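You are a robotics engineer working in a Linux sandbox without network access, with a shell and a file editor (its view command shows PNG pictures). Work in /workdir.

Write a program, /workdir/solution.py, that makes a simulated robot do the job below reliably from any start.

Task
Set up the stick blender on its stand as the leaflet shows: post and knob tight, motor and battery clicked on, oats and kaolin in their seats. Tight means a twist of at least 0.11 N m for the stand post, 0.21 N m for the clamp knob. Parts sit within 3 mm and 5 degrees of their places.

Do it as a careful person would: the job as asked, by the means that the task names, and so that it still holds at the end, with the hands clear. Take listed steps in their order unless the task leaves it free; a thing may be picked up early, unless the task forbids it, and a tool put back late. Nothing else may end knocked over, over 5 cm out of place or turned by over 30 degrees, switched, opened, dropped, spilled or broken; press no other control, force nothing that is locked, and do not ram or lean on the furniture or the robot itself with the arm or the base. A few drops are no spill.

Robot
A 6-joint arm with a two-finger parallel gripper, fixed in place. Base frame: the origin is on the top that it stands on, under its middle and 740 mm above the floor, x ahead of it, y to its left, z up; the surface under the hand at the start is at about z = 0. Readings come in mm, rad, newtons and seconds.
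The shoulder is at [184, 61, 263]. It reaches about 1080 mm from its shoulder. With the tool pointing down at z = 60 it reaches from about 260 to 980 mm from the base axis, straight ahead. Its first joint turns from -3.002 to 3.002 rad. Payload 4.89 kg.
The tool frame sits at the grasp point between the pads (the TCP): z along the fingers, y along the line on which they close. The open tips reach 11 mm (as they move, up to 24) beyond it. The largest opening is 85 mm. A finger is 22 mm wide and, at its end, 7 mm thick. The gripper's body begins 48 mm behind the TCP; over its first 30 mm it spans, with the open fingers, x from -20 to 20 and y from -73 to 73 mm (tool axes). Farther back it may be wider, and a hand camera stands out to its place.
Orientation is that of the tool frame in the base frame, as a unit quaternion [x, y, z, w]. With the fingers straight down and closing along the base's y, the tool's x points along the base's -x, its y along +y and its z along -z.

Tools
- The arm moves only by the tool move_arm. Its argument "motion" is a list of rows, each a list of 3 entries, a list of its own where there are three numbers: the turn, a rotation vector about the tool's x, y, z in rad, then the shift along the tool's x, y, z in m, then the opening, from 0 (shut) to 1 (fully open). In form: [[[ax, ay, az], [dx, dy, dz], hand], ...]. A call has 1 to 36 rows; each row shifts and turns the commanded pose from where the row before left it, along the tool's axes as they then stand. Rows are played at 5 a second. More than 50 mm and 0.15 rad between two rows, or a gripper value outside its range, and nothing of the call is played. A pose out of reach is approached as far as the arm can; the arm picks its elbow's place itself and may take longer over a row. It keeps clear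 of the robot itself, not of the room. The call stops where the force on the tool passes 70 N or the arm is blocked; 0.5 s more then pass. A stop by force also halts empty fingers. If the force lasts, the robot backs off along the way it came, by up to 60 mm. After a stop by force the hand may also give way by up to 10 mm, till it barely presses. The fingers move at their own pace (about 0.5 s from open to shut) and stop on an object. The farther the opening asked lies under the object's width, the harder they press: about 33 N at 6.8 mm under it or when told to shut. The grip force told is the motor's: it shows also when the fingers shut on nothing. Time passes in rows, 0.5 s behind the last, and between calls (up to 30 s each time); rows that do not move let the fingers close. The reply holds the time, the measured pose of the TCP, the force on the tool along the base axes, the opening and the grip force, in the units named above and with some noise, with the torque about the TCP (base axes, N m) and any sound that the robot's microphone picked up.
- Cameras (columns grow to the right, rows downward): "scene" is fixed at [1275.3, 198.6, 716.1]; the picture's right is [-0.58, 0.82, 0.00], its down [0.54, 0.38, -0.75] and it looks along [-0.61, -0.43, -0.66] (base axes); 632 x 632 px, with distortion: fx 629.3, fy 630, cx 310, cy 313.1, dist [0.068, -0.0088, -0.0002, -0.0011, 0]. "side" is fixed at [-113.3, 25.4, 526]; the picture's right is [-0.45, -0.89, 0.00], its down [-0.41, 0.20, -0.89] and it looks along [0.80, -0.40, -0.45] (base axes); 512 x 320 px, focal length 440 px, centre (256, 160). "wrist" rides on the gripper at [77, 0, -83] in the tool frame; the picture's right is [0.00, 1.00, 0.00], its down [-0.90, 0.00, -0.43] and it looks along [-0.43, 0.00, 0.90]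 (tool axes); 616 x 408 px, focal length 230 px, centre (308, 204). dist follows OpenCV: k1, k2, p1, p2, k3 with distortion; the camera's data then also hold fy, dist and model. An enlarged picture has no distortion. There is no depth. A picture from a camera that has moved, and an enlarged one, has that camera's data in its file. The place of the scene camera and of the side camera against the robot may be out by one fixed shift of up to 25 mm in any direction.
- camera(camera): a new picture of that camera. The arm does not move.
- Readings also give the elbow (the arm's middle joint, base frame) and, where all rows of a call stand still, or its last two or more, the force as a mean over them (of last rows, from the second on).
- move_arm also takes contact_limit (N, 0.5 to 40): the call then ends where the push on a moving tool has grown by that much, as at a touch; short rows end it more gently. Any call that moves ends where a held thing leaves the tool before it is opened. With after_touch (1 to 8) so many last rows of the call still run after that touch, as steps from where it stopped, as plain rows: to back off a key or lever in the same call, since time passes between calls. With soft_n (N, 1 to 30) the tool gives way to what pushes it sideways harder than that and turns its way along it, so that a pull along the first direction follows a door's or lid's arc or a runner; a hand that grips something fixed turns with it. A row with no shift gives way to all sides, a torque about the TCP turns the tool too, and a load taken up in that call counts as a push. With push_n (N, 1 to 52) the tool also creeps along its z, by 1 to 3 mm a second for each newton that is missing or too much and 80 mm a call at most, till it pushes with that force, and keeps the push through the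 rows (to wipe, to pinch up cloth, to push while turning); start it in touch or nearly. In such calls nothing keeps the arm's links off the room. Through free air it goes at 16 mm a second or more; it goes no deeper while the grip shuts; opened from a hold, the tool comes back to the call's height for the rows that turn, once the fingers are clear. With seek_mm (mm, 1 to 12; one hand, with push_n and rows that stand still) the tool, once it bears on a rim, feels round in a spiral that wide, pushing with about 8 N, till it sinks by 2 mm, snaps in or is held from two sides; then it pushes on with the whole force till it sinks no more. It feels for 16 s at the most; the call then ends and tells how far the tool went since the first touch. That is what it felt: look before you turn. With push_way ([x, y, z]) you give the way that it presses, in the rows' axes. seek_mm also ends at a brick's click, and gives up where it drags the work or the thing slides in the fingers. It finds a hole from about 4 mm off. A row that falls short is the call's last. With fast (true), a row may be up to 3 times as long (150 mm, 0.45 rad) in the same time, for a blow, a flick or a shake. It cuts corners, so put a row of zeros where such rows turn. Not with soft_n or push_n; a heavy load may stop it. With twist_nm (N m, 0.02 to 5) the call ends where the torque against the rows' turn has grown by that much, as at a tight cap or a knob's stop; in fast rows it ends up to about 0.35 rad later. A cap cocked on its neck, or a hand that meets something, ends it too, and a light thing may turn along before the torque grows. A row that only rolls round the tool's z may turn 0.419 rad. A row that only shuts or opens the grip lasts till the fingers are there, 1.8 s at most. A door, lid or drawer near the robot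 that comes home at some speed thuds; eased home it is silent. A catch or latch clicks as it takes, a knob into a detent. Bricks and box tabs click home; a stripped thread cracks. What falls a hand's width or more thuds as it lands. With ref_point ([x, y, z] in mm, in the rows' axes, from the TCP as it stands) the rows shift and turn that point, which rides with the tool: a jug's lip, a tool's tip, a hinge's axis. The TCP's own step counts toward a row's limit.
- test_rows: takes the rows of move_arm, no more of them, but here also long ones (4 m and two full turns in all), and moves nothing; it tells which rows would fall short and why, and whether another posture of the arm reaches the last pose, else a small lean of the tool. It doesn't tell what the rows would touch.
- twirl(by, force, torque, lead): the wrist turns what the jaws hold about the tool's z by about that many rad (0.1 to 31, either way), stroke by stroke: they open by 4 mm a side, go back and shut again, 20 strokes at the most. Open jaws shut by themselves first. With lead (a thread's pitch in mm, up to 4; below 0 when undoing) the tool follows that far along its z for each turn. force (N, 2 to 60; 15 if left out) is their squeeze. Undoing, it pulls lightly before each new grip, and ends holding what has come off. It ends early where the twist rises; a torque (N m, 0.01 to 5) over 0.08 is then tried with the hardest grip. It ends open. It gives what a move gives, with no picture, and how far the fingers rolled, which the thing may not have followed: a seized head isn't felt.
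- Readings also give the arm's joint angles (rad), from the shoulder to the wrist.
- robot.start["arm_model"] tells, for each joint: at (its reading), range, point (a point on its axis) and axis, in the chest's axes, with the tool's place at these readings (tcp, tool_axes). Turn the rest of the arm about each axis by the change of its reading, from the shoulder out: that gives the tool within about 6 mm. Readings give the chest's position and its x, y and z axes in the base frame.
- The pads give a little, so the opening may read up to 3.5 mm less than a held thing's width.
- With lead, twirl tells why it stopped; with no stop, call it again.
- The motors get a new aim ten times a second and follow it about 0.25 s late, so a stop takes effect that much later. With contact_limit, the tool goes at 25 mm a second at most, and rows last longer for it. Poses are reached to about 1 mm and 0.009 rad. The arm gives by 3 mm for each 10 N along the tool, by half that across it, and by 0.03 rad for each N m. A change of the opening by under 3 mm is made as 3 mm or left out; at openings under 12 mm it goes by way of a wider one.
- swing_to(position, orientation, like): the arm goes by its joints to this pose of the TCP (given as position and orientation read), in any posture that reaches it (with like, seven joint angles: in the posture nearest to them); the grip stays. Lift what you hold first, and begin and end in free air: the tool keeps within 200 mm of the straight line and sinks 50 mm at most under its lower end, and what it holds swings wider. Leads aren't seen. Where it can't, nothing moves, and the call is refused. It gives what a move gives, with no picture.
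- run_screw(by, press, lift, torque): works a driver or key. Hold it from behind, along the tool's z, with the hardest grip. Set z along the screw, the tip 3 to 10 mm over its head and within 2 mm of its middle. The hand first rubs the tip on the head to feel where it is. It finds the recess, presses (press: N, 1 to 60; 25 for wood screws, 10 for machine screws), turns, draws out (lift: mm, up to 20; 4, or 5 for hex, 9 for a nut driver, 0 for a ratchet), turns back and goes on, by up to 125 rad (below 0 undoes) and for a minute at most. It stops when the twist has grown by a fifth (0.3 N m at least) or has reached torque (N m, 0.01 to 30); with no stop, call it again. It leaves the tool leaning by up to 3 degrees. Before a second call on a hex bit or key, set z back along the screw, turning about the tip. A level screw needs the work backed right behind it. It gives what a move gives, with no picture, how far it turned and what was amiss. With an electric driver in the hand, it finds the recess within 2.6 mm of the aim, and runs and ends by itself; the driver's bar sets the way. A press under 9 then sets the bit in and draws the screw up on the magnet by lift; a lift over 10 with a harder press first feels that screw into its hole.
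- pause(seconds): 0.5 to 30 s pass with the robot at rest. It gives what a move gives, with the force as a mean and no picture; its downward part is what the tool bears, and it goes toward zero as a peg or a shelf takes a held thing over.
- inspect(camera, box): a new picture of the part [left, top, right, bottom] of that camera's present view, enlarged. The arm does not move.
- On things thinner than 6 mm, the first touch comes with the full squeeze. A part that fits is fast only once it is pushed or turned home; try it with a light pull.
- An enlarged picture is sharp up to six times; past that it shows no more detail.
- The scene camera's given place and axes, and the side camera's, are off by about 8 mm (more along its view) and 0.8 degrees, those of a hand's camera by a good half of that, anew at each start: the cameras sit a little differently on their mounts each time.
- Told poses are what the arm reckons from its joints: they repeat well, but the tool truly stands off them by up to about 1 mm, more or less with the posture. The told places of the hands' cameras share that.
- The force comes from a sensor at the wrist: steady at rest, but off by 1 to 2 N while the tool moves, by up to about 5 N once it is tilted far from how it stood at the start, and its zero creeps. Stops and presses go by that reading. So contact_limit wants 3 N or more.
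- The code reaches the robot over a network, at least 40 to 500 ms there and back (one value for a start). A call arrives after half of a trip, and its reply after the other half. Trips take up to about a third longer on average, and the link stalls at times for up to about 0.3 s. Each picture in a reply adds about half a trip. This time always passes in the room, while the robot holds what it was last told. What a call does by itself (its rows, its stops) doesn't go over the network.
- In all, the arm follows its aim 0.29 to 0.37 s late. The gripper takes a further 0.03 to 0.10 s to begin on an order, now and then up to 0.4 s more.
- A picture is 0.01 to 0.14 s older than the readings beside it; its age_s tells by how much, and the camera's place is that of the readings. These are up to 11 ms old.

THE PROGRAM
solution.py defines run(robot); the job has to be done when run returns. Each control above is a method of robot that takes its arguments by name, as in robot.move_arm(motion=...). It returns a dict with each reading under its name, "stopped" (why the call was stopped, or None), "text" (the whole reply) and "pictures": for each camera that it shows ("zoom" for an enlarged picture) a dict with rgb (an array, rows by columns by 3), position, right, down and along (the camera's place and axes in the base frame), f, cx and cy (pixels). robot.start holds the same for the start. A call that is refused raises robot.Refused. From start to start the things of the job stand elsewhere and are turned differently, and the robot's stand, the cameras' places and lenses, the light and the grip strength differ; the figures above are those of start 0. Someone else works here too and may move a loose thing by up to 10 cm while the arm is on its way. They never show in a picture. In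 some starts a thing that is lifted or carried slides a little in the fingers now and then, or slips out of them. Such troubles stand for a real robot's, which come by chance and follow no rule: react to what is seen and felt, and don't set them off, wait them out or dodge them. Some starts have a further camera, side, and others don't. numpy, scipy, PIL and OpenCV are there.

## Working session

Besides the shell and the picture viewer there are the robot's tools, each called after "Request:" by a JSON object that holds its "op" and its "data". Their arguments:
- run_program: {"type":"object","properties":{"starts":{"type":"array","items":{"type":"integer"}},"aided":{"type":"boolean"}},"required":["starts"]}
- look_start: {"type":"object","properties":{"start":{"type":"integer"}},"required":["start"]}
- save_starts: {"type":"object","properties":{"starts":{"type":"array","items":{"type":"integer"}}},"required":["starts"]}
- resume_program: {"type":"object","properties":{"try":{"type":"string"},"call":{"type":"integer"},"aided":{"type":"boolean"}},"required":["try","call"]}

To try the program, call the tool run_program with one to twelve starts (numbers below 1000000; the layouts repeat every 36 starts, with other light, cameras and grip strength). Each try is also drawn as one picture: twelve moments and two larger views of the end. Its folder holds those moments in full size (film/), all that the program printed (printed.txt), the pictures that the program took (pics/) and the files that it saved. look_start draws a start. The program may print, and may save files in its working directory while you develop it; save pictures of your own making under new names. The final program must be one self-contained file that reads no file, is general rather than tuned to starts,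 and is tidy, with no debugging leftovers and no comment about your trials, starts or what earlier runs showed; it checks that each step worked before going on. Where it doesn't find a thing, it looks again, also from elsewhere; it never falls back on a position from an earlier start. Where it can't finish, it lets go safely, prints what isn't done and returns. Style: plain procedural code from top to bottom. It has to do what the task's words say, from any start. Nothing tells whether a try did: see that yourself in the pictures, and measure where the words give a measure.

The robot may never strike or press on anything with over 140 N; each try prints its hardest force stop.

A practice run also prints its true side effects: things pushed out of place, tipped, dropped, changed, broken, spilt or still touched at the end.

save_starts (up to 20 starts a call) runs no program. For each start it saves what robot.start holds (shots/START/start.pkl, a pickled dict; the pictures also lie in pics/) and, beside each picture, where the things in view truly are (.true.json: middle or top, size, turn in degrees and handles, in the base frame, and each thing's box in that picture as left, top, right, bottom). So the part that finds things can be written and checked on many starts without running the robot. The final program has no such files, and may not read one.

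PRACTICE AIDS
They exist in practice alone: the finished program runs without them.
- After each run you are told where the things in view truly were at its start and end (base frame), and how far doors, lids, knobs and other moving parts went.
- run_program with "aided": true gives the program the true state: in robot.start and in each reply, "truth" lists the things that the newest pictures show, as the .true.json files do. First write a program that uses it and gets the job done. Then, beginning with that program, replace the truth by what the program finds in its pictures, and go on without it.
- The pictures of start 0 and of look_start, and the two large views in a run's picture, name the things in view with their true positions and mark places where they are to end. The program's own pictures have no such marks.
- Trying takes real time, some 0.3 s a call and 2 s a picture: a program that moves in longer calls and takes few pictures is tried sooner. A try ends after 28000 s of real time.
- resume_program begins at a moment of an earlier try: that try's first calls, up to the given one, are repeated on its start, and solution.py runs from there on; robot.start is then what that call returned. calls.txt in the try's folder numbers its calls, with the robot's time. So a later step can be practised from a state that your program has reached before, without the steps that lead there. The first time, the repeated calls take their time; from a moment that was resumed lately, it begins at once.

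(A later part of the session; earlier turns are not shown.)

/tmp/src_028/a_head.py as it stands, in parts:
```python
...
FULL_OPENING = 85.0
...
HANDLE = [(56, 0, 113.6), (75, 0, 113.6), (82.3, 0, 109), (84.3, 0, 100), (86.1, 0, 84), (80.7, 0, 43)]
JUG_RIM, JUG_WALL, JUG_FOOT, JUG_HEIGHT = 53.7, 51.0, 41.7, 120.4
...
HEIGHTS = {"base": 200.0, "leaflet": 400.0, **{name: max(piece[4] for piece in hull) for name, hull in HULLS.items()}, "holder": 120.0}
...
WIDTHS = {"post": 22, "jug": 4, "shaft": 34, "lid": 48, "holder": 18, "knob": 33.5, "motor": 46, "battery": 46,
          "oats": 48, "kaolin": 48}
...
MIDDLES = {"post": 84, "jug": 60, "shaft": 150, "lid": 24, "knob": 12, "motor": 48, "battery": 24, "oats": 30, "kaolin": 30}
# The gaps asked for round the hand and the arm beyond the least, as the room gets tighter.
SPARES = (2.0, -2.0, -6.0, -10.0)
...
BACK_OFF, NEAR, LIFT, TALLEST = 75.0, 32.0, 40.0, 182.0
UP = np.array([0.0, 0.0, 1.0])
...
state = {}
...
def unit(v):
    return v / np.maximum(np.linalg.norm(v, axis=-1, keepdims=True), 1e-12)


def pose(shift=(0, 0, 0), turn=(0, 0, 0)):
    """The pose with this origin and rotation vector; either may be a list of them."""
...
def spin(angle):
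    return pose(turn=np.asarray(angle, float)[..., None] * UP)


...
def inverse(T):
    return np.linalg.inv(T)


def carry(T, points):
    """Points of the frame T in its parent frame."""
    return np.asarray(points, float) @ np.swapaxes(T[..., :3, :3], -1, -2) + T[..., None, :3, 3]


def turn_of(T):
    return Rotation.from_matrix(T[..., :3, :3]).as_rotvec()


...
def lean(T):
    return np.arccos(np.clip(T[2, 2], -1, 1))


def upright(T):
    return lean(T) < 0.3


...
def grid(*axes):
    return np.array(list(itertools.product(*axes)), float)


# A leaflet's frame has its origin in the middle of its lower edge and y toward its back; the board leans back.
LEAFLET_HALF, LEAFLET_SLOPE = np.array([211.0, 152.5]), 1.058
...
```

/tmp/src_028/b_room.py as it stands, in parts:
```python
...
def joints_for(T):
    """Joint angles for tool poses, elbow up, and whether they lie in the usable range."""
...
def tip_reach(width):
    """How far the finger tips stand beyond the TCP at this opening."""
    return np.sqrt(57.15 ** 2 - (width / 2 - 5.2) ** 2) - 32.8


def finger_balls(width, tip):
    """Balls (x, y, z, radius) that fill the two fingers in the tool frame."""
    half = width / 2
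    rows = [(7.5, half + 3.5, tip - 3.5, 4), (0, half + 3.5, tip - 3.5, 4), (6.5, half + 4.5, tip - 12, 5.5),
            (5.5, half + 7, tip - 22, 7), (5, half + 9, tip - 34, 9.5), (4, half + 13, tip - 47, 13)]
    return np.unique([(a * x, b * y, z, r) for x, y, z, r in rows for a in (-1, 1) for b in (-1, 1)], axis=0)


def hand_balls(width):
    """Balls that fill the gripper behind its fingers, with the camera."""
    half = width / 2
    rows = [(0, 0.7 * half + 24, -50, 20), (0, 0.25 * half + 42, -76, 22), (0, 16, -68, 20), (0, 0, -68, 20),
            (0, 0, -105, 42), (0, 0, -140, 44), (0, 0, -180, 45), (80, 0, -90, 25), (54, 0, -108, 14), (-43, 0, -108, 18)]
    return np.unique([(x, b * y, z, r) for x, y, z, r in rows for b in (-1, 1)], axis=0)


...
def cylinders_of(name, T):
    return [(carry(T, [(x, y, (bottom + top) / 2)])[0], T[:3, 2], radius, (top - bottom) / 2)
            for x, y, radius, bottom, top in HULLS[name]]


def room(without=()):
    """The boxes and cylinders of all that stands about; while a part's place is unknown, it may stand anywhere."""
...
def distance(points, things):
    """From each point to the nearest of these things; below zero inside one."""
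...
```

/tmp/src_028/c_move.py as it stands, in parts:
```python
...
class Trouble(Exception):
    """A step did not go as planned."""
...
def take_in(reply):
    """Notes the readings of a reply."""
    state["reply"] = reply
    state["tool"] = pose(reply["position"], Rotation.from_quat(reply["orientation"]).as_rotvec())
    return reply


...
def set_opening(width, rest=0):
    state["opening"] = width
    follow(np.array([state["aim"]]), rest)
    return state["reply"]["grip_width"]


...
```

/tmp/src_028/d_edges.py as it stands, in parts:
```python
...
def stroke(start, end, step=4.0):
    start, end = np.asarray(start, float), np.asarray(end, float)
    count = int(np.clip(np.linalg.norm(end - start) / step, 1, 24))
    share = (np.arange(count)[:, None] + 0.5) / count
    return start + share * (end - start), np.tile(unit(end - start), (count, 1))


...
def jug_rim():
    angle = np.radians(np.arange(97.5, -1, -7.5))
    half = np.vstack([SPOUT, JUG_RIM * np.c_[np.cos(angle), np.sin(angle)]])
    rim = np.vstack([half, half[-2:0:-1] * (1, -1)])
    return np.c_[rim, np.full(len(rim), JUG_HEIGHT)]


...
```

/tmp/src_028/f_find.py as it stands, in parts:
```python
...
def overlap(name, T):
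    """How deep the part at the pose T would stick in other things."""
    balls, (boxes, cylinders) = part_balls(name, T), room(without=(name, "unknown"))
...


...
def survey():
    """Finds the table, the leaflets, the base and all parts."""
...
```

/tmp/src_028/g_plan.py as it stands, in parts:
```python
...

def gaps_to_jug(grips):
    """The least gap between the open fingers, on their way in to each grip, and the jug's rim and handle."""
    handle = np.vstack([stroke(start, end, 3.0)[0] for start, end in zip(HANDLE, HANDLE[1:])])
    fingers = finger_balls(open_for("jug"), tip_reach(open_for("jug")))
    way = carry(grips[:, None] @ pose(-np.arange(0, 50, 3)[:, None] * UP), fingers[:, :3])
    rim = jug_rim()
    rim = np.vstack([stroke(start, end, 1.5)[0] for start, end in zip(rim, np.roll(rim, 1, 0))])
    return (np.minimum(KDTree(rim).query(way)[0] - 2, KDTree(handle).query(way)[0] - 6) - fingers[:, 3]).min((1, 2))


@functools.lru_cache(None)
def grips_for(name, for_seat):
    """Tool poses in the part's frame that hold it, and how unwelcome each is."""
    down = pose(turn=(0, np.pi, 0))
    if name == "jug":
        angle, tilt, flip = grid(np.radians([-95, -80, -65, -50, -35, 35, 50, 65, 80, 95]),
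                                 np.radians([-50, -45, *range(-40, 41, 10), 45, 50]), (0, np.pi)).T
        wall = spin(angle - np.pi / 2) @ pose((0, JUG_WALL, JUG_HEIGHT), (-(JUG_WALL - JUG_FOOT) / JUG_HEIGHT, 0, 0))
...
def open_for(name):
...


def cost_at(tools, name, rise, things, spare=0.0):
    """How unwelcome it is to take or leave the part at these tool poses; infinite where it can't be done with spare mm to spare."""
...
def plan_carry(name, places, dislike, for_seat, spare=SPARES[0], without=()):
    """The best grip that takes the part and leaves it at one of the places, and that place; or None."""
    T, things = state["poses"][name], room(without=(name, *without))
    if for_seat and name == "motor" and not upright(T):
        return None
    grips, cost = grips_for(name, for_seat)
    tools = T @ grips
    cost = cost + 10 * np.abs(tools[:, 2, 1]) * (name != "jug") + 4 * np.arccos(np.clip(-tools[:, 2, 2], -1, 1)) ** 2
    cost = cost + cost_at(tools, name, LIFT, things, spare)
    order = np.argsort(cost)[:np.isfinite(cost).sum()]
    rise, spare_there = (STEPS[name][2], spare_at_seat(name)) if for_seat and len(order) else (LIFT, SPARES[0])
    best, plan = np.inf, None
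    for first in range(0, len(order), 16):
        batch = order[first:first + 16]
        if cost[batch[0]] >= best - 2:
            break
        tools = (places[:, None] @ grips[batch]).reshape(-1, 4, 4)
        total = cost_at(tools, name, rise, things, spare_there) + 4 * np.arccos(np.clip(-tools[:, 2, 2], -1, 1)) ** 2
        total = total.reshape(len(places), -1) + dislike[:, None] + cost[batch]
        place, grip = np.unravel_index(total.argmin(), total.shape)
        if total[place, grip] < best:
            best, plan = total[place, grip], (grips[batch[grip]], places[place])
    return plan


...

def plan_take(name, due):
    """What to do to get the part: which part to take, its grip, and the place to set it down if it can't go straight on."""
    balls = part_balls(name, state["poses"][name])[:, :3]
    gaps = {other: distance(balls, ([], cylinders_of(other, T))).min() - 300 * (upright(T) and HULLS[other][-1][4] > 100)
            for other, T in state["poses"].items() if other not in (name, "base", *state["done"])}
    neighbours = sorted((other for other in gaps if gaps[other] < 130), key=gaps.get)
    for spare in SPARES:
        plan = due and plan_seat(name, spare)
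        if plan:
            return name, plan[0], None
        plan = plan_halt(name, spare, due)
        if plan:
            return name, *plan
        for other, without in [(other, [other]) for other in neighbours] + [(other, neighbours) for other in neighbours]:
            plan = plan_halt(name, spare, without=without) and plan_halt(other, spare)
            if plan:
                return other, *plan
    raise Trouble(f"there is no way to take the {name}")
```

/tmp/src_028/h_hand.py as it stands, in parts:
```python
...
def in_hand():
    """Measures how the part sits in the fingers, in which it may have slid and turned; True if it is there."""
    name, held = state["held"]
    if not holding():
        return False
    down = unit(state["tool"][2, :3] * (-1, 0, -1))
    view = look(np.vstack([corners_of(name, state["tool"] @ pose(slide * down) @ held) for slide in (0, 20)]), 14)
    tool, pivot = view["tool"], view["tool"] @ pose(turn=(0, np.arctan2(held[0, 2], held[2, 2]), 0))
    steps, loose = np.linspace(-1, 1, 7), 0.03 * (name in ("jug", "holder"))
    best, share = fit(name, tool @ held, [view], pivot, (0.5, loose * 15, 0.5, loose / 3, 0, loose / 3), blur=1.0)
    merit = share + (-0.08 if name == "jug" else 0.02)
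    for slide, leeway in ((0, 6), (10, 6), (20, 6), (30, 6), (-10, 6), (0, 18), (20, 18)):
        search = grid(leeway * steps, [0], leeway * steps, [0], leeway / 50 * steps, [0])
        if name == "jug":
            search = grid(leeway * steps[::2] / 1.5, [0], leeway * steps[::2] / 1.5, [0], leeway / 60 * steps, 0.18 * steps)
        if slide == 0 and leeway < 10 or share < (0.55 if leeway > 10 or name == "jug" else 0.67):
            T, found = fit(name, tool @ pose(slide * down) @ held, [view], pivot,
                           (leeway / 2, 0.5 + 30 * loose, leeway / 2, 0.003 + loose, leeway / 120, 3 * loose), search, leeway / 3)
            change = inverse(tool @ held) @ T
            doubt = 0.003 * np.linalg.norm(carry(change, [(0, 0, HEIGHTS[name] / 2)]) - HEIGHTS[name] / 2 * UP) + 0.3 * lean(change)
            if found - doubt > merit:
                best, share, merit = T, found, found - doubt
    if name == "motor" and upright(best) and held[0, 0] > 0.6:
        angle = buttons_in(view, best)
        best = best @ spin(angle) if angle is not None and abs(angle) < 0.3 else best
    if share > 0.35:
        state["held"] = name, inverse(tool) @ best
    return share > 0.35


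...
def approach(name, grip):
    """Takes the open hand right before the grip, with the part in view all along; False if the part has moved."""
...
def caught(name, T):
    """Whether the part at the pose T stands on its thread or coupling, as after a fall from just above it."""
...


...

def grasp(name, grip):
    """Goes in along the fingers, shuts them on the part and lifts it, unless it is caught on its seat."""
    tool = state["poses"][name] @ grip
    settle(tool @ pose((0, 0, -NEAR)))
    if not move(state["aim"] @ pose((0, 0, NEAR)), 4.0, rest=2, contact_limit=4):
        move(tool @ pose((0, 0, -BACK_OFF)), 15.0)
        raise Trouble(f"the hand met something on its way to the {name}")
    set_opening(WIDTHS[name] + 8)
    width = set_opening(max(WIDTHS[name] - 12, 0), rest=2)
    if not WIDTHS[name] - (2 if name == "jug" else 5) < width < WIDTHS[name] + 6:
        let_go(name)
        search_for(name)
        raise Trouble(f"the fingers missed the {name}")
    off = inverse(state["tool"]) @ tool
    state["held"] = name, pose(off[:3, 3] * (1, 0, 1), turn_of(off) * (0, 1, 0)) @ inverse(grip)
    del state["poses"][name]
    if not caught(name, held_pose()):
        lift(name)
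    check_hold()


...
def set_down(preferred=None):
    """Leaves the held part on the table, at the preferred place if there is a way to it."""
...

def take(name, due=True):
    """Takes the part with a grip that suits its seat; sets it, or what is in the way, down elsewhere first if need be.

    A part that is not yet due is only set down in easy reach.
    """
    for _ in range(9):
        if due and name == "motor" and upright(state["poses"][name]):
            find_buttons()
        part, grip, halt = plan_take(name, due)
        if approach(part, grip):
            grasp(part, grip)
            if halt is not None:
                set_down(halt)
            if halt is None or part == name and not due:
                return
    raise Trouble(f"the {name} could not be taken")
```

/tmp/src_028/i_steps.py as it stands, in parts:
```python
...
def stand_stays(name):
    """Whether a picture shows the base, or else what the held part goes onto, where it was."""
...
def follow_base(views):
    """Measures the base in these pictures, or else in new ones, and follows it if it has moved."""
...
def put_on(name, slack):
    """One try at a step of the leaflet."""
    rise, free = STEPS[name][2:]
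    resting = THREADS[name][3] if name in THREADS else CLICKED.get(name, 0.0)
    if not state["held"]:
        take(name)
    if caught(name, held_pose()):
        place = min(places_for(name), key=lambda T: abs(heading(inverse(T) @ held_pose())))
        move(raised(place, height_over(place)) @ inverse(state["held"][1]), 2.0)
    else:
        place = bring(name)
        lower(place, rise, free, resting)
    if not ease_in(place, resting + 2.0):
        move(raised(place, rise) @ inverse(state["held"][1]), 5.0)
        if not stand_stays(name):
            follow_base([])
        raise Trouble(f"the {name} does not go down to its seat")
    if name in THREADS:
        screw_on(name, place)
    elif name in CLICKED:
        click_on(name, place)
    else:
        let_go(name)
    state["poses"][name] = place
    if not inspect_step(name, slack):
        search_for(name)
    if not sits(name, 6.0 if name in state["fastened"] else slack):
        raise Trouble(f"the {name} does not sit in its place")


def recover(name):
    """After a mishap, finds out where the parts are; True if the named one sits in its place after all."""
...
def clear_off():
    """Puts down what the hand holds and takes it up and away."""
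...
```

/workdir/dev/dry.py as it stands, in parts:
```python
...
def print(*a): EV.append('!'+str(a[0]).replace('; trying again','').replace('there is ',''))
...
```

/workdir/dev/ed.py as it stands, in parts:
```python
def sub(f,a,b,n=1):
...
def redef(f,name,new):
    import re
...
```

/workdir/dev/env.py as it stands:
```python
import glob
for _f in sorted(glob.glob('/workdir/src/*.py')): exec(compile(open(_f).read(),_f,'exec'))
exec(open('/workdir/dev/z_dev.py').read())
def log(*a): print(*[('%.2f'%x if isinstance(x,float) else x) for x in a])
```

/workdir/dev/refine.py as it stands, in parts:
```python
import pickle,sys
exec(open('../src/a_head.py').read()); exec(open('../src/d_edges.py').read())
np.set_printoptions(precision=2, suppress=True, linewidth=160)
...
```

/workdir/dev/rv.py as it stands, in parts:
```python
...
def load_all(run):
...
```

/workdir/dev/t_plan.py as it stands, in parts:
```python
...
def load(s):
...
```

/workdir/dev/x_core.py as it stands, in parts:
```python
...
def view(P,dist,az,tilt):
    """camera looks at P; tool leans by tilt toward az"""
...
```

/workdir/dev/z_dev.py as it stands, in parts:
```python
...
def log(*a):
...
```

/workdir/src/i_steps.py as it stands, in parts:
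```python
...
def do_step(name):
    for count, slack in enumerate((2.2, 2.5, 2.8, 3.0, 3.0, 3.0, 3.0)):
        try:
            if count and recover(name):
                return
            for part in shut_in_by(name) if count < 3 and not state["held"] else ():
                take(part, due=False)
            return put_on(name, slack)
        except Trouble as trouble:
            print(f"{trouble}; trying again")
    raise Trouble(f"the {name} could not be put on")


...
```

View /tmp/m.png

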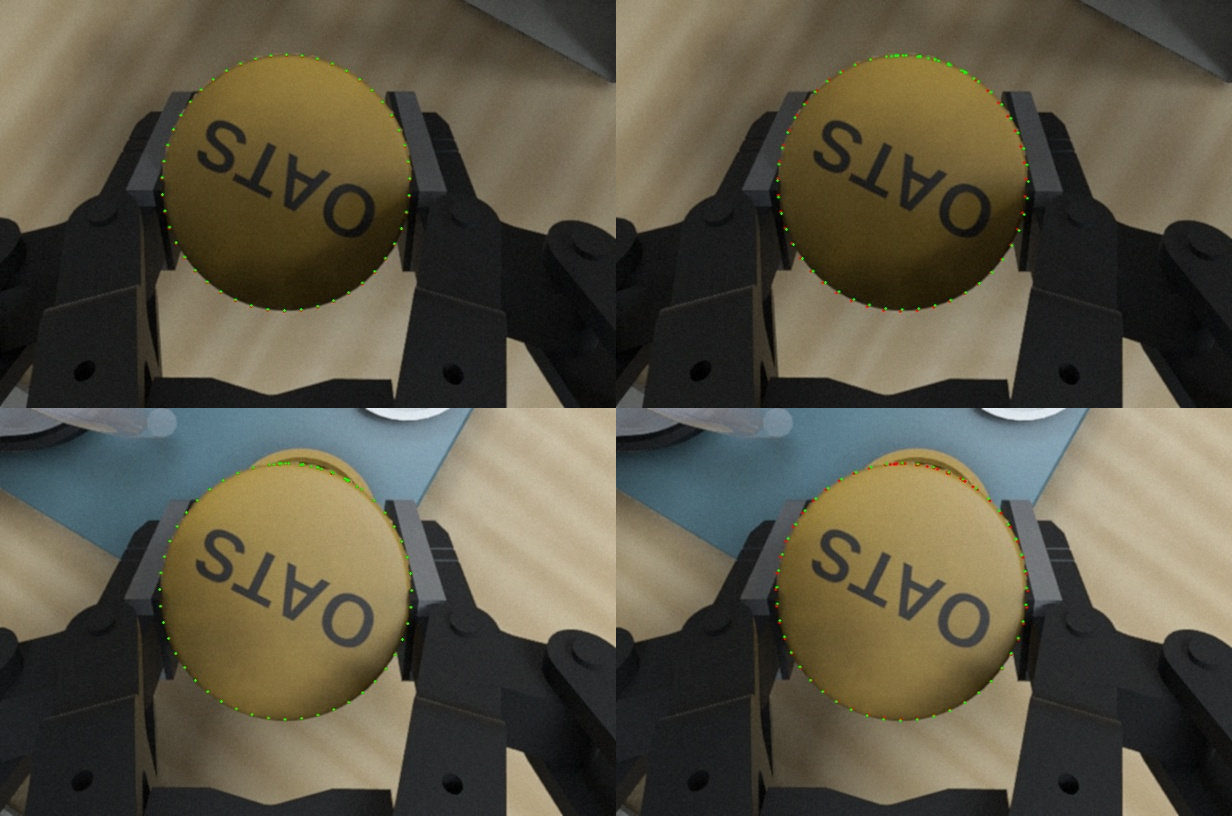

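```bash
cd /workdir; cat dev/rv.py; cat > dev/t_ih.py <<'E'
exec(open('/workdir/dev/rv.py').read())
import sys,glob,os
rows=[]
for d in sorted(glob.glob('/workdir/runs/02[1-9]_start*')):
    run=os.path.basename(d)
    if not os.path.exists(d+'/views.pkl'): continue
    vs=[]
    with open(d+'/views.pkl','rb') as f:
        while True:
            try: v=pickle.load(f)
            except Exception: break
            v.pop('jpg'); vs.append(v)
    for i,v in enumerate(vs):
        if v['who']!='in_hand' or not v.get('held'): continue
        n,P=v['held']; t=v['truth'].get(n)
        if t is None: continue
        nxt=vs[i+1] if i+1<len(vs) else None
        post=None
        if nxt is not None and nxt.get('held') and nxt['held'][0]==n: post=v['tool']@inverse(nxt['tool'])@nxt['held'][1]
        ax=np.degrees(np.arccos(unit(v['at']-carry(P,[(0,0,HEIGHTS[n]/2)])[0])@P[:3,2]))
        rows.append((run,v['t'],n,np.degrees(lean(P)),None if post is None else np.degrees(lean(post)),t[4],ax))
import collections
c=collections.Counter((r[2],r[3]<20) for r in rows); print(len(rows),sorted(c.items()))
for r in rows:
    if r[3]<20 and (abs(r[3]-r[5])>2 or r[4] is not None and abs(r[4]-r[5])>2): print('%s %.0f %s prior %.1f post %s truth %.0f axis %.0f'%(r[0],r[1],r[2],r[3],'-' if r[4] is None else '%.1f'%r[4],r[5],r[6]))
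E
python3 dev/t_ih.py | cut -c1-400 | head -90
```

```text
exec(open('/workdir/dev/env.py').read())
import json,os
def load_run(run):
    d=f'/workdir/runs/{run}/'
    st=pickle.load(open(d+'state.pkl','rb')); state.clear(); state.update(st); state['reply']={'time_s':0,'grip_width':30}; state['held']=None; state['unknown']=False; state['told_shift']=np.r_[state['told_shift'],0,0,0][:6]
    times={int(l.split()[0]):float(l.split()[1]) for l in open(d+'calls.txt') if l[0].isdigit()}
    P=[]
    for f in sorted(glob.glob(d+'pics/*.json')):
        n=int(os.path.basename(f).split('_')[0])
        if n and 'true' not in f: P.append((times.get(n,0),f))
    return sorted(P)
def load_view(f,width=30):
    p=json.load(open(f)); p['rgb']=cv2.imread(f[:-5]+'.png')[:,:,::-1].copy()
    view=as_view(p); turned=view['axes']@CAMERA_AXES.T
    view["tool"] = pose(view["at"] - state["told_shift"] - turned @ CAMERA_AT, Rotation.from_matrix(turned).as_rotvec())
    balls = tool_balls(width); balls = balls[(balls[:, 2] > -80) & (balls[:, 0] < 30)]
    view["fingers"] = np.c_[carry(view["tool"], balls[:, :3]), balls[:, 3]]; view['held']=None
    return corrected(view)
def load_views(run):
    load_run(run); V=[]
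    with open(f'/workdir/runs/{run}/views.pkl','rb') as f:
        while True:
            try: V.append(pickle.load(f))
            except EOFError: return V
def ready(v):
    v=corrected(v); v['rgb']=cv2.imdecode(np.frombuffer(v['jpg'],np.uint8),1)
    v['lab']=cv2.GaussianBlur(cv2.cvtColor(np.float32(v['rgb']) / 255, cv2.COLOR_RGB2Lab), (0, 0), 0.8); return v
def truth_pose(n,t):
    inv={v:k for k,v in SH.items()}; T=tpose({'name':inv[n],'centre':t[:3],'yaw':t[3],'tilt':t[4]})
    if t[4]<45: T[2,3]=t[2]-{'base':15,'holder':7}.get(n,HEIGHTS[n]/2)
    return T
def load_all(run):
    V=load_views(run)
    class R: start={'pictures':{'scene':json.load(open(f'/workdir/runs/{run}/pics/000_scene.json'))}}
    state['robot']=R
    if state.get('wood') is None: find_wood([ready(v) for v in V[:6] if v['who']=='overlook'])
    return V
1305 [(('battery', np.False_), 1), (('battery', np.True_), 87), (('holder', np.True_), 104), (('jug', np.True_), 116), (('kaolin', np.True_), 101), (('knob', np.True_), 92), (('lid', np.False_), 1), (('lid', np.True_), 96), (('motor', np.False_), 90), (('motor', np.True_), 167), (('oats', np.True_), 129), (('post', np.False_), 66), (('post', np.True_), 150), (('shaft', np.False_), 2), (('shaft', n
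021_start10 212 post prior 0.1 post - truth 3 axis 82
021_start11 541 jug prior 0.2 post 4.9 truth 6 axis 53
021_start11 886 holder prior 0.1 post 0.1 truth 3 axis 66
021_start11 1739 kaolin prior 0.1 post 3.6 truth 0 axis 27
021_start11 1784 kaolin prior 0.1 post 2.2 truth 3 axis 28
021_start13 1476 battery prior 0.2 post 3.3 truth 3 axis 39
021_start16 1052 holder prior 0.2 post 2.3 truth 3 axis 72
021_start51 705 lid prior 0.3 post 3.1 truth 3 axis 16
021_start8 866 holder prior 0.3 post 3.7 truth 4 axis 65
021_start9 1674 oats prior 0.2 post 6.4 truth 0 axis 19
021_start9 1682 oats prior 0.3 post 0.3 truth 6 axis 13
021_start9 1769 kaolin prior 0.2 post 2.2 truth 0 axis 10
021_start9 1840 kaolin prior 0.3 post 2.4 truth 0 axis 10
021_start9 1845 kaolin prior 0.3 post - truth 3 axis 12
021_start9 1911 kaolin prior 0.1 post 2.2 truth 0 axis 10
021_start9 1980 kaolin prior 0.0 post 2.8 truth 0 axis 10
021_start9 1985 kaolin prior 0.3 post - truth 3 axis 12
023_start48 603 jug prior 0.1 post 4.3 truth 4 axis 62
023_start52 674 jug prior 0.2 post 3.3 truth 6 axis 63
023_start52 679 jug prior 0.3 post 2.9 truth 3 axis 63
023_start52 1471 oats prior 0.1 post 2.5 truth 0 axis 42
023_start52 1485 oats prior 0.0 post - truth 3 axis 38
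023_start87 575 shaft prior 0.4 post 3.4 truth 4 axis 53
023_start87 1228 oats prior 1.6 post 3.3 truth 6 axis 78
023_start87 1234 oats prior 1.8 post 6.5 truth 5 axis 82
023_start87 1256 oats prior 0.1 post 12.2 truth 10 axis 74
023_start87 1270 oats prior 0.5 post 0.5 truth 4 axis 86
023_start87 1274 oats prior 0.5 post 0.5 truth 4 axis 86
023_start87 1286 oats prior 0.1 post 0.1 truth 4 axis 86
023_start87 1291 oats prior 0.1 post 0.1 truth 4 axis 86
023_start87 1319 oats prior 0.6 post 2.7 truth 0 axis 86
023_start87 1358 oats prior 0.1 post 2.4 truth 0 axis 89
023_start87 1386 oats prior 0.6 post 3.2 truth 1 axis 92
023_start87 1388 oats prior 3.2 post - truth 1 axis 94
025_start59 712 holder prior 0.3 post 2.9 truth 3 axis 67
025_start59 1382 kaolin prior 0.1 post 4.5 truth 0 axis 7
025_start59 1390 kaolin prior 0.2 post 0.2 truth 4 axis 11
025_start59 1405 kaolin prior 0.3 post - truth 4 axis 11
026_start152 1132 holder prior 0.3 post 2.4 truth 3 axis 67
026_start152 1163 holder prior 0.3 post - truth 4 axis 68
028_start112 851 holder prior 0.1 post 3.2 truth 3 axis 31
028_start59 477 jug prior 0.1 post - truth 4 axis 57
028_start59 749 holder prior 0.4 post 2.3 truth 3 axis 68
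028_start74 900 holder prior 0.2 post 2.1 truth 0 axis 44
028_start81 1210 oats prior 0.1 post 5.2 truth 0 axis 16
028_start81 1217 oats prior 0.2 post 0.2 truth 5 axis 11
028_start81 1230 oats prior 0.2 post - truth 5 axis 11
029_start184 1409 battery prior 0.2 post 2.6 truth 0 axis 15
029_start184 1415 battery prior 0.1 post 2.3 truth 3 axis 13
029_start189 1333 oats prior 0.2 post 5.8 truth 0 axis 7
029_start189 1340 oats prior 0.2 post 0.2 truth 6 axis 11
029_start189 1356 oats prior 0.2 post 0.2 truth 6 axis 11
029_start189 1377 oats prior 0.0 post 0.0 truth 6 axis 11
029_start189 1382 oats prior 0.0 post 0.0 truth 6 axis 11
029_start189 1397 oats prior 0.0 post 0.0 truth 6 axis 11
029_start189 1418 oats prior 0.1 post 0.7 truth 6 axis 11
029_start189 1423 oats prior 0.2 post 0.2 truth 7 axis 11
029_start189 1435 oats prior 0.2 post 0.2 truth 7 axis 11
029_start189 1455 oats prior 0.2 post 0.2 truth 8 axis 11
029_start189 1460 oats prior 0.3 post 0.3 truth 7 axis 11
029_start189 1475 oats prior 0.3 post 0.3 truth 7 axis 11
029_start189 1495 oats prior 0.2 post 0.2 truth 8 axis 11
029_start189 1500 oats prior 0.2 post 0.2 truth 8 axis 11
029_start189 1515 oats prior 0.2 post 0.2 truth 8 axis 11
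029_start189 1536 oats prior 0.4 post 0.4 truth 8 axis 11
029_start189 1541 oats prior 0.4 post 0.4 truth 8 axis 11
029_start189 1556 oats prior 0.4 post 0.4 truth 8 axis 11
029_start189 1577 oats prior 0.3 post 0.3 truth 8 axis 11
029_start189 1582 oats prior 0.1 post 0.1 truth 8 axis 11
029_start189 1597 oats prior 0.1 post 0.1 truth 8 axis 11
029_start189 1618 oats prior 0.2 post 0.2 truth 8 axis 11
029_start189 1628 oats prior 0.2 post - truth 8 axis 11
```

```bash
cd /workdir; cat > dev/t_mv.py <<'E'
import glob,re,os,numpy as np
n=0
for d in sorted(glob.glob('/workdir/runs/0[12]*_start*')):
    if not os.path.exists(d+'/log.txt'): continue
    L=open(d+'/log.txt').read().split('\n')
    if not any('TRUTH' in l for l in L) or not any('do_step' in l for l in L): continue
    n+=1; step=None; last=''
    for i,l in enumerate(L):
        if 'do_step' in l: step=l.split()[-1]
        if 'left the' in l or 'slipped' in l: last=l
        m=re.match(r'\s*([\d.]+) TRUTH (\w+) \[(.*)\] -> \[(.*)\]',l)
        if m:
            a,b=(np.array(m[k].split(),float) for k in(3,4))
            if np.hypot(*(a-b)[:2])>12 and abs(a[2]-b[2])<3 and a[2]<95:
                print(os.path.basename(d),m[1],'step',step,m[2],a[:2],b[:2],'d %.0f'%np.hypot(*(a-b)[:2]),'r %.0f->%.0f'%(np.hypot(a[0]-60,a[1]),np.hypot(b[0]-60,b[1])),'yaw %+.0f'%((b[3]-a[3]+180)%360-180))
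print(n)
E
python3 dev/t_mv.py
```

```text
016_start0 322.4 step jug jug [ 942. -369.] [ 894. -349.] d 52 r 956->904 yaw -1
021_start11 795.6 step holder holder [ 340. -240.] [ 362. -296.] d 60 r 369->423 yaw +1
021_start40 836.9 step knob knob [ 523. -106.] [ 443. -118.] d 81 r 475->401 yaw +4
023_start50 406.3 step jug jug [1006. -332.] [1034. -242.] d 94 r 1003->1004 yaw +0
023_start82 396.6 step jug jug [ 915. -370.] [ 922. -299.] d 71 r 932->912 yaw -4
025_start115 699.2 step jug jug [654.  17.] [587. -26.] d 80 r 594->528 yaw +0
025_start120 392.5 step jug jug [1023. -434.] [1019. -493.] d 59 r 1056->1078 yaw +3
025_start58 1267.6 step motor motor [710. -45.] [635.  16.] d 97 r 652->575 yaw -26
026_start152 1785.8 step motor battery [ 659. -111.] [ 660. -124.] d 13 r 609->613 yaw +4
028_start112 1445.3 step oats oats [ 280. -288.] [ 277. -188.] d 100 r 362->287 yaw +3
028_start31 956.8 step motor motor [ 618. -106.] [701. -54.] d 98 r 568->643 yaw -14
028_start74 778.8 step lid lid [ 377. -411.] [ 312. -449.] d 75 r 519->515 yaw +1
029_start181 174.8 step post jug [1025. -381.] [1059. -465.] d 91 r 1037->1102 yaw -3
029_start182 618.4 step lid lid [ 377. -411.] [ 290. -386.] d 91 r 519->449 yaw -2
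029_start183 593.8 step lid lid [ 474. -407.] [ 418. -389.] d 59 r 581->529 yaw -1
029_start184 212.2 step post knob [ 523. -106.] [509. -98.] d 16 r 475->460 yaw +4
029_start184 1165.3 step motor motor [947. -76.] [ 875. -138.] d 95 r 890->827 yaw +49
029_start188 606.0 step lid lid [ 555. -363.] [ 483. -350.] d 73 r 614->549 yaw +1
029_start189 434.6 step jug jug [ 866. -323.] [ 924. -310.] d 59 r 868->918 yaw -2
58
```

```bash
cd /workdir; cat dev/env.py; cat dev/ed.py; cat > dev/t_far.py <<'E'
exec(open('/workdir/dev/rv.py').read())
load_all('029_start181')
def slanted():
    down = pose(turn=(0, np.pi, 0))
    angle, tilt, slant, flip = grid(np.radians(np.r_[-125:-34:15, 35:126:15]), np.radians(np.arange(-40, 41, 10)), np.radians((10,20,30,40)), (0, np.pi)).T
    wall = spin(angle - np.pi / 2) @ pose((0, JUG_WALL, JUG_HEIGHT), (-(JUG_WALL - JUG_FOOT) / JUG_HEIGHT, 0, 0)) @ pose((0, 0, -10))
    hand = pose(turn=tilt[:, None] * (0, 1, 0)) @ down @ pose((0, 0, -14)) @ spin(flip)
    return wall @ pose(turn=slant[:, None] * (-1, 0, 0)) @ hand, wall@hand, slant, tilt
tk,hd,sl,ti=slanted(); g=gaps_to_jug(tk); print(len(tk),(g>2).sum(), [(int(np.degrees(s)),(g[np.isclose(sl,s)]>2).mean().round(2)) for s in np.unique(sl)])
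tk,sl=tk[g>2],sl[g>2]
things=([],[])
for r in range(1060,1141,10):
    row=[]
    for psi in range(0,181,15):
        b=-0.4; T=pose((60+r*np.cos(b),r*np.sin(b),0),(0,0,b+np.pi+np.radians(psi)))
        if np.isfinite(cost_at(T@grips_for('jug',False)[0],'jug',LIFT,things,0)).any(): row.append(' N'); continue
        ok=np.isfinite(cost_at(T@tk,'jug',LIFT,things,0))
        row.append('%2d'%round(np.degrees(sl[ok].min())) if ok.any() else ' .')
    print(r,*row)
E
python3 dev/t_far.py
```

```text
import glob
for _f in sorted(glob.glob('/workdir/src/*.py')): exec(compile(open(_f).read(),_f,'exec'))
exec(open('/workdir/dev/z_dev.py').read())
def log(*a): print(*[('%.2f'%x if isinstance(x,float) else x) for x in a])
def sub(f,a,b,n=1):
    f='/workdir/'+f; s=open(f).read(); assert s.count(a)>=1,(f,a); open(f,'w').write(s.replace(a,b,n))
def redef(f,name,new):
    import re
    f='/workdir/'+f; s=open(f).read(); m=re.search(r'^def %s\(.*?(?=^def |^# ---|\Z)'%name,s,re.S|re.M); assert m,name
    open(f,'w').write(s[:m.start()]+(new.strip('\n')+'\n\n\n' if new else '')+s[m.end():])
1008 1008 [(10, np.float64(1.0)), (20, np.float64(1.0)), (29, np.float64(1.0)), (40, np.float64(1.0))]
1060  N  N  N  N  N  N  N  N  N  N  N  N  N
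1070  N  N  N  N  N 10  N  N  N  N  N  N  N
1080  N  N  N  N 10 10  N  N  N  N  N  N  N
1090  N  N  N 10 10 10 10 10 10 10 10 10 10
1100 20 20 20 20 20 20 20 20 20 20 20 20 20
1110 30 30 30 30 30 30 30 30 30 30 30 30 30
1120 40 40 40 40 40 40 40 40 40 40 40 40  .
1130  .  .  .  .  .  .  .  .  .  .  .  .  .
1140  .  .  .  .  .  .  .  .  .  .  .  .  .
```

```bash
cd /workdir; grep -H "PRINT" runs/02[3-9]_start*/log.txt | grep -v "is set up" | sed -E 's/runs\///; s/\/log.txt: *[0-9.]+ PRINT//; s/; trying again//' | uniq -c | cut -c1-110
```

```text
      1 023_start18 the motor's buttons are not to be seen
      1 023_start21 Stopped: the base is not to be found
      1 023_start21 Not done: post, jug, shaft, lid, holder, knob, motor, battery, oats, kaolin
      2 023_start48 the hand met something on its way to the jug
      1 023_start48 the motor has left the fingers
      1 023_start48 the battery has left the fingers
      1 023_start50 the fingers missed the motor
      1 023_start52 the post has left the fingers
      1 023_start52 the jug met something on its way to the table
      1 023_start76 the post has left the fingers
      6 023_start76 there is no way to take the post
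      1 023_start76 Stopped: the post could not be put on
      1 023_start76 Not done: post, jug, shaft, lid, holder, knob, motor, battery, oats, kaolin
      1 023_start79 the arm does not get to its aim
      1 023_start87 the post has left the fingers
      1 023_start87 the shaft has left the fingers
      1 023_start87 the oats does not go down to its seat
      1 023_start87 the oats met something on its way to the table
      3 023_start87 the oats does not go down to its seat
      2 023_start87 there is no room to put the oats down
      1 023_start87 Stopped: the oats could not be put on
      1 023_start87 there is no room to put the oats down
      1 023_start87 Not done: oats, kaolin
      1 025_start112 the post has left the fingers
      1 025_start112 the jug has left the fingers
      6 025_start112 the jug is not to be found
      1 025_start112 Stopped: the jug could not be put on
      1 025_start112 Not done: jug, shaft, lid, holder, knob, motor, battery, oats, kaolin
      1 025_start115 the post has left the fingers
      5 025_start115 the post does not come up
      1 025_start58 the post has left the fingers
      1 025_start74 the post met something on its way to the table
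      6 025_start74 there is no room to put the post down
      1 025_start74 Stopped: the post could not be put on
      1 025_start74 there is no room to put the post down
      1 025_start74 Not done: post, jug, shaft, lid, holder, knob, motor, battery, oats, kaolin
      1 025_start81 Stopped: the arm was stopped on its way
      1 025_start81 Not done: post, jug, shaft, lid, holder, knob, motor, battery, oats, kaolin
      1 025_start86 Stopped: the motor is not to be found
      1 025_start86 Not done: post, jug, shaft, lid, holder, knob, motor, battery, oats, kaolin
      1 025_start93 the post has left the fingers
      1 026_start115 the motor has left the fingers
      1 026_start152 the shaft has left the fingers
      1 026_start152 the holder has left the fingers
      2 026_start152 the motor has left the fingers
      1 026_start155 the shaft has left the fingers
      1 026_start155 the motor does not come up
      7 027_start30 there is no way to take the motor
      1 027_start30 Stopped: the motor could not be put on
      1 027_start30 Not done: motor, battery, oats, kaolin
      1 027_start31 Stopped: the base or its leaflet is not to be found
      1 027_start31 Not done: post, jug, shaft, lid, holder, knob, motor, battery, oats, kaolin
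      1 027_start32 the post slipped in the fingers
      1 027_start32 the motor has left the fingers
      1 028_start112 the shaft has left the fingers
      1 028_start74 the post has left the fingers
      1 028_start74 the motor has left the fingers
      8 029_start181 there is no way to take the jug
      1 029_start181 Stopped: the jug could not be put on
      1 029_start181 Not done: jug, shaft, lid, holder, knob, motor, battery, oats, kaolin
      2 029_start184 the post has left the fingers
      7 029_start189 the oats does not go down to its seat
      1 029_start189 Stopped: the oats could not be put on
      1 029_start189 Not done: oats, kaolin
```

```bash
cd /workdir; python3 - <<'E'
exec(open('dev/ed.py').read())
sub('src/h_hand.py','''    merit = share + (-0.08 if name == "jug" else 0.02)
''','''    merit = share + (-0.08 if name == "jug" else 0.02)
    # A small round part that is seen along its axis does not show how it leans.
    sight = unit(view["at"] - carry(best, [HEIGHTS[name] / 2 * UP])[0])
    leans = name not in SMALL or abs(sight @ best[:3, 2]) < 0.86
''')
sub('src/h_hand.py','''[0], leeway / 50 * steps, [0])''','''[0], leeway / 50 * steps if leans else [0], [0])''')
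sub('src/h_hand.py','''leeway / 120, 3 * loose)''','''leans * leeway / 120, 3 * loose)''')
sub('src/a_head.py','''# The gaps asked for''','''SMALL = ("knob", "battery", "oats", "kaolin")
# The gaps asked for''')
sub('src/i_steps.py','''        if not stand_stays(name):
            follow_base([])
        raise Trouble(f"the {name} does not go down''','''        if stand_stays(name):
            set_down()
        else:
            follow_base([])
        raise Trouble(f"the {name} does not go down''')
redef('src/g_plan.py','gaps_to_jug','''
def gaps_to_jug(grips):
    """The least gap between the open fingers, on their way in to each grip, and the jug's rim and handle."""
    handle = np.vstack([stroke(start, end, 3.0)[0] for start, end in zip(HANDLE, HANDLE[1:])])
    fingers = finger_balls(open_for("jug"), tip_reach(open_for("jug")))
    way = carry(grips[:, None] @ pose(-np.arange(0, 50, 3)[:, None] * UP), fingers[:, :3])
    rim = jug_rim()
    rim = np.vstack([stroke(start, end, 1.5)[0] for start, end in zip(rim, np.roll(rim, 1, 0))])
    return (np.minimum(KDTree(rim).query(way)[0] - 2, KDTree(handle).query(way)[0] - 6) - fingers[:, 3]).min((1, 2))


def wall_grips(angle, tilt, flip, depth, back, slant=0.0):
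    """Tool poses that pinch the jug's wall at this depth, tilted along it and slanting across it."""
    wall = spin(angle - np.pi / 2) @ pose((0, JUG_WALL, JUG_HEIGHT), (-(JUG_WALL - JUG_FOOT) / JUG_HEIGHT, 0, 0))
    hand = pose(turn=np.multiply.outer(slant, (-1, 0, 0))) @ pose(turn=tilt[:, None] * (0, 1, 0)) @ DOWN
    return wall @ pose((0, 0, -depth)) @ hand @ pose((0, 0, -back)) @ spin(flip)
''')
sub('src/g_plan.py','''    down = pose(turn=(0, np.pi, 0))
''','')
sub('src/g_plan.py','''        wall = spin(angle - np.pi / 2) @ pose((0, JUG_WALL, JUG_HEIGHT), (-(JUG_WALL - JUG_FOOT) / JUG_HEIGHT, 0, 0))
        grips = wall @ pose((0, 0, -12)) @ pose(turn=tilt[:, None] * (0, 1, 0)) @ down @ pose((0, 0, -6)) @ spin(flip)
''','''        grips = wall_grips(angle, tilt, flip, 12, 6)
''')
sub('src/g_plan.py','@ down @','@ DOWN @',5)
sub('src/a_head.py','''# A leaflet's frame has''','''DOWN = pose(turn=(0, np.pi, 0))
# A leaflet's frame has''')
sub('src/g_plan.py','''def plan_take(name, due):
    """What to do to get the part: which part to take, its grip, and the place to set it down if it can't go straight on."""''','''def plan_far_jug():
    """A grip aslant on the near wall of a jug that no other grip reaches, and the hold that it swings up into; or None."""
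    T = state["poses"]["jug"]
    angle, tilt, slant, flip = np.radians(grid(np.r_[-125:-34:15, 35:126:15], range(-30, 31, 10), range(10, 41, 5), (0, 180))).T
    grips, holds = (wall_grips(angle, tilt, flip, 10, 14, across) for across in (slant, 0))
    palm = hand_balls(WIDTHS["jug"])
    free = (distance(carry(grips, palm[:, :3]), ([], cylinders_of("jug", np.eye(4)))) - palm[:, 3]).min(1) > 1
    dislike = np.where(free & (gaps_to_jug(grips) > 2), 40 * slant + 12 * np.abs(tilt), np.inf)
    for spare in SPARES if upright(T) else ():
        cost = dislike + cost_at(T @ grips, "jug", LIFT, room(without=("jug",)), spare)
        if np.isfinite(cost).any():
            return grips[cost.argmin()], holds[cost.argmin()]
    return None


def plan_take(name, due):
    """Which part to take to get this one, its grip, and where to set it down if it can't go straight on; or None."""''')
sub('src/g_plan.py','''    raise Trouble(f"there is no way to take the {name}")
''','''    return None
''')
sub('src/h_hand.py','''def grasp(name, grip):
    """Goes in along the fingers, shuts them on the part and lifts it, unless it is caught on its seat."""''','''def grasp(name, grip, hold):
    """Goes in to the grip, shuts the fingers on the part so that they have this hold, and lifts it unless it is caught."""''')
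sub('src/h_hand.py','''    set_opening(WIDTHS[name] + 8)
    width = set_opening(max''','''    for width in np.arange(open_for(name) - 7, WIDTHS[name] + 4, -4):
        set_opening(width)
    width = set_opening(max''')
sub('src/h_hand.py','''turn_of(off) * (0, 1, 0)) @ inverse(grip)''','''turn_of(off) * (0, 1, 0)) @ inverse(hold)''')
sub('src/h_hand.py','''        part, grip, halt = plan_take(name, due)
        if approach(part, grip):
            grasp(part, grip)
''','''        plan = plan_take(name, due)
        if plan is None:
            draw_in(name)
            continue
        part, grip, halt = plan
        if approach(part, grip):
            grasp(part, grip, grip)
''')
sub('src/h_hand.py','''def take(name, due=True):''','''def draw_in(name):
    """The last resort for a part that no usual grip takes: a jug at the end of the arm's reach is fetched nearer."""
    plan = name == "jug" and plan_far_jug()
    if not plan:
        raise Trouble(f"there is no way to take the {name}")
    if approach(name, plan[0]):
        grasp(name, *plan)
        set_down()


def take(name, due=True):''')
E
cat > dev/y_far.py <<'E'
# experiment: fetch the jug with a forced slant, put it on, stop
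def run(robot):
    state.clear()
    state.update(robot=robot, poses={}, done=[], fastened=set(), fixtures=[], leaflets=[], clutter=[], held=None, unknown=True,
                 seat=np.zeros(6), told_shift=np.zeros(6), opening=FULL_OPENING)
    take_in(robot.start); state["aim"] = state["tool"]
    survey()
    T=state['poses']['jug']
    natural=np.hypot(*(T[:2,3]-(1024,-387)))<4
    if natural:
        take('jug',False); take('jug',False)
    else:
        g=globals(); gr=g['grid']
        for want in (40,25):
            def grid_(*a):
                if len(a)==4 and a[2]==range(10,41,5): a=(a[0],a[1],[want],a[3])
                return gr(*a)
            g['grid']=grid_
            log('## slant',want)
            try: draw_in('jug')
            except Trouble as t: log('PRINT',t); recover('jug')
            g['grid']=gr
    clear_off()
E
dev/build.sh y_far.py z_dev.py; cat > dev/t_far2.py <<'E'
exec(open('/workdir/dev/rv.py').read())
load_all('029_start181'); state['done']=[]; state['poses'].pop('post')
t=time.time(); p=plan_far_jug(); print(time.time()-t)
A=state['poses']['jug']@p[0]; print(A[:3,3],A[:3,2],np.degrees(np.linalg.norm(turn_of(inverse(p[0])@p[1]))),joints_for(A))
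E
python3 dev/t_far2.py
```

```text
1.1567878723144531
[ 999.97 -453.96  120.43] [ 0.67 -0.2  -0.71] 40.0 (array([-0.63,  1.39,  0.48,  2.61,  1.33,  1.32]), np.True_)
```

```bash
cd /workdir; python3 - <<'E'
exec(open('dev/ed.py').read())
sub('src/g_plan.py','40 * slant + 12','120 * slant + 12')
sub('src/g_plan.py','''        if np.isfinite(cost).any():
            return grips[cost.argmin()], holds[cost.argmin()]
''','''        for best in np.argsort(cost)[:np.isfinite(cost).sum()]:
            if overlap("jug", T @ grips[best] @ inverse(holds[best])) < -spare:
                return grips[best], holds[best]
''')
E
dev/build.sh y_far.py z_dev.py; python3 dev/t_far2.py
```

```text
1.077803611755371
[1001.24 -477.32  120.99] [ 0.53 -0.39 -0.75] 24.999999999999993 (array([-0.59,  1.51,  0.18,  2.41,  1.6 ,  0.88]), np.True_)
```

Request:
{"op": "run_program", "data": {"starts": [181,182,186], "aided": true}}

```text
start 181: the program ran to its end; ended at 288 s after 116 calls; force stops 0; side effects: none; picture: runs/030_start181/film.png
truly, at the start (base frame, mm): blender stand base middle [805.0, -249.0, 15.0], turned 95.0 degrees; blending jug middle [1025.0, -381.0, 60.0], turned -83.0 degrees; stand blender shaft middle [950.0, -218.0, 90.0], turned 180.0 degrees; splash lid middle [551.0, -420.0, 17.0], turned 175.0 degrees; holder arm middle [617.0, -92.0, 7.0], turned -93.0 degrees; oats dose jar middle [466.0, -188.0, 28.0], turned -130.0 degrees; kaolin dose jar middle [367.0, -296.0, 28.0], turned 111.0 degrees; stand post middle [522.0, -310.0, 13.0], turned -30.0 degrees; clamp knob middle [360.0, -170.0, 11.0], turned 138.0 degrees; blender motor middle [961.0, -147.0, 23.0], turned 168.0 degrees; battery pack middle [647.0,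 -304.0, 22.0], turned -13.0 degrees
truly, at the end (base frame, mm): blender stand base middle [805.0, -249.0, 15.0], turned 95.0 degrees; blending jug middle [776.0, 19.0, 60.0], turned 29.0 degrees; stand blender shaft middle [950.0, -218.0, 90.0], turned 180.0 degrees; splash lid middle [551.0, -420.0, 17.0], turned 175.0 degrees; holder arm middle [617.0, -92.0, 7.0], turned -93.0 degrees; oats dose jar middle [466.0, -188.0, 28.0], turned -130.0 degrees; kaolin dose jar middle [367.0, -296.0, 28.0], turned 111.0 degrees; stand post middle [522.0, -310.0, 13.0], turned -30.0 degrees; clamp knob middle [360.0, -170.0, 11.0], turned 138.0 degrees; blender motor middle [961.0, -147.0, 23.0], turned 168.0 degrees; battery pack middle [647.0, -304.0, 22.0], turned -13.0 degrees

start 182: the program ran to its end; ended at 220 s after 79 calls; force stops 0; side effects: none; picture: runs/030_start182/film.png
truly, at the start (base frame, mm): blender stand base middle [600.0, -336.0, 15.0], turned 177.0 degrees; blending jug middle [850.0, -335.0, 60.0], turned 168.0 degrees; stand blender shaft middle [686.0, -104.0, 90.0], turned 143.0 degrees; splash lid middle [377.0, -411.0, 17.0], turned 178.0 degrees; holder arm middle [348.0, -221.0, 7.0], turned 95.0 degrees; oats dose jar middle [164.0, -363.0, 28.0], turned 73.0 degrees; kaolin dose jar middle [536.0, -78.0, 28.0], turned 101.0 degrees; stand post middle [374.0, -144.0, 13.0], turned 154.0 degrees; clamp knob middle [565.0, -184.0, 11.0], turned -49.0 degrees; blender motor middle [922.0, -86.0, 23.0], turned 30.0 degrees; battery pack middle [379.0, -302.0, 22.0], turned 59.0 degrees
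truly, at the end (base frame, mm): blender stand base middle [600.0, -336.0, 15.0], turned 177.0 degrees; blending jug middle [885.0, -218.0, 48.0], turned 136.0 degrees; stand blender shaft middle [686.0, -104.0, 90.0], turned 143.0 degrees; splash lid middle [377.0, -411.0, 17.0], turned 178.0 degrees; holder arm middle [348.0, -221.0, 7.0], turned 95.0 degrees; oats dose jar middle [164.0, -363.0, 28.0], turned 73.0 degrees; kaolin dose jar middle [536.0, -78.0, 28.0], turned 101.0 degrees; stand post middle [374.0, -144.0, 13.0], turned 154.0 degrees; clamp knob middle [565.0, -184.0, 11.0], turned -49.0 degrees; blender motor middle [921.0, -82.0, 23.0], turned 120.0 degrees; battery pack middle [379.0, -302.0, 22.0], turned 59.0 degrees
in go_to_see
    swing, tilt, roll, more = grid(np.radians(np.arange(-135, 181, 45)), (0.0, 0.35, 0.7), np.radians(np.arange(-135, 181, 45)),
                              ~~~~^^^^^^^^^^^^^^^^^^^^^^^^^^^^^^^^^^^^^^^^^^^^^^^^^^^^^^^^^^^^^^^^^^^^^^^^^^^^^^^^^^^^^^^^^^^^^^
                                   (0, 90, 200)).T
                                   ^^^^^^^^^^^^^
  File "solution.py", line 2205, in grid_
    if len(a)==4 and a[2]==range(10,41,5): a=(a[0],a[1],[want],a[3])
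                     ^^^^^^^^^^^^^^^^^^^^
ValueError: operands could not be broadcast together with shapes (8,) (7,)

start 186: the program ran to its end; ended at 215 s after 73 calls; force stops 0; side effects: none; picture: runs/030_start186/film.png
truly, at the start (base frame, mm): blender stand base middle [788.0, -305.0, 15.0], turned 92.0 degrees; blending jug middle [1023.0, -336.0, 60.0], turned -152.0 degrees; stand blender shaft middle [1017.0, -136.0, 90.0], turned 161.0 degrees; splash lid middle [619.0, -370.0, 17.0], turned 175.0 degrees; holder arm middle [603.0, -53.0, 7.0], turned 118.0 degrees; oats dose jar middle [470.0, -411.0, 28.0], turned -157.0 degrees; kaolin dose jar middle [590.0, -158.0, 28.0], turned -50.0 degrees; stand post middle [852.0, -27.0, 13.0], turned 29.0 degrees; clamp knob middle [718.0, -66.0, 11.0], turned -143.0 degrees; blender motor middle [891.0, -122.0, 23.0], turned 18.0 degrees; battery pack middle [457.0, -79.0, 22.0], turned -46.0 degrees; letter n block middle [355.0, -198.0, 12.0], turned -90.0 degrees; soap stamp leaflet middle [185.0, -467.0, 133.0], turned 180.0 degrees; letter l block middle [300.0, -198.0, 12.0], turned 0.0 degrees; lock wedge middle [245.0, -243.0, 11.0], turned 180.0 degrees; letter a block middle [355.0, -133.0, 12.0], turned 180.0 degrees
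truly, at the end (base frame, mm): blender stand base middle [788.0, -305.0, 15.0], turned 92.0 degrees; blending jug middle [1049.0, -396.0, 60.0], turned -149.0 degrees; stand blender shaft middle [1017.0, -136.0, 90.0], turned 161.0 degrees; splash lid middle [619.0, -370.0, 17.0], turned 175.0 degrees; holder arm middle [603.0, -53.0, 7.0], turned 118.0 degrees; oats dose jar middle [470.0, -411.0, 28.0], turned -157.0 degrees; kaolin dose jar middle [590.0, -158.0, 28.0], turned -50.0 degrees; stand post middle [852.0, -27.0, 13.0], turned 29.0 degrees; clamp knob middle [718.0, -66.0, 11.0], turned -143.0 degrees; blender motor middle [891.0, -122.0, 23.0], turned 18.0 degrees; battery pack middle [457.0, -79.0, 22.0], turned -46.0 degrees; blender stand leaflet middle [823.0, -551.0, 133.0], turned 180.0 degrees
truly, parts that move: light switch rocker turns from -7 (shut) to 7 (open) degrees: 7 at the start, 7 to 7 on the way, 7 at the end
in go_to_see
    swing, tilt, roll, more = grid(np.radians(np.arange(-135, 181, 45)), (0.0, 0.35, 0.7), np.radians(np.arange(-135, 181, 45)),
                              ~~~~^^^^^^^^^^^^^^^^^^^^^^^^^^^^^^^^^^^^^^^^^^^^^^^^^^^^^^^^^^^^^^^^^^^^^^^^^^^^^^^^^^^^^^^^^^^^^^
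                                   (0, 90, 200)).T
                                   ^^^^^^^^^^^^^
  File "solution.py", line 2205, in grid_
    if len(a)==4 and a[2]==range(10,41,5): a=(a[0],a[1],[want],a[3])
                     ^^^^^^^^^^^^^^^^^^^^
ValueError: operands could not be broadcast together with shapes (8,) (7,)
```

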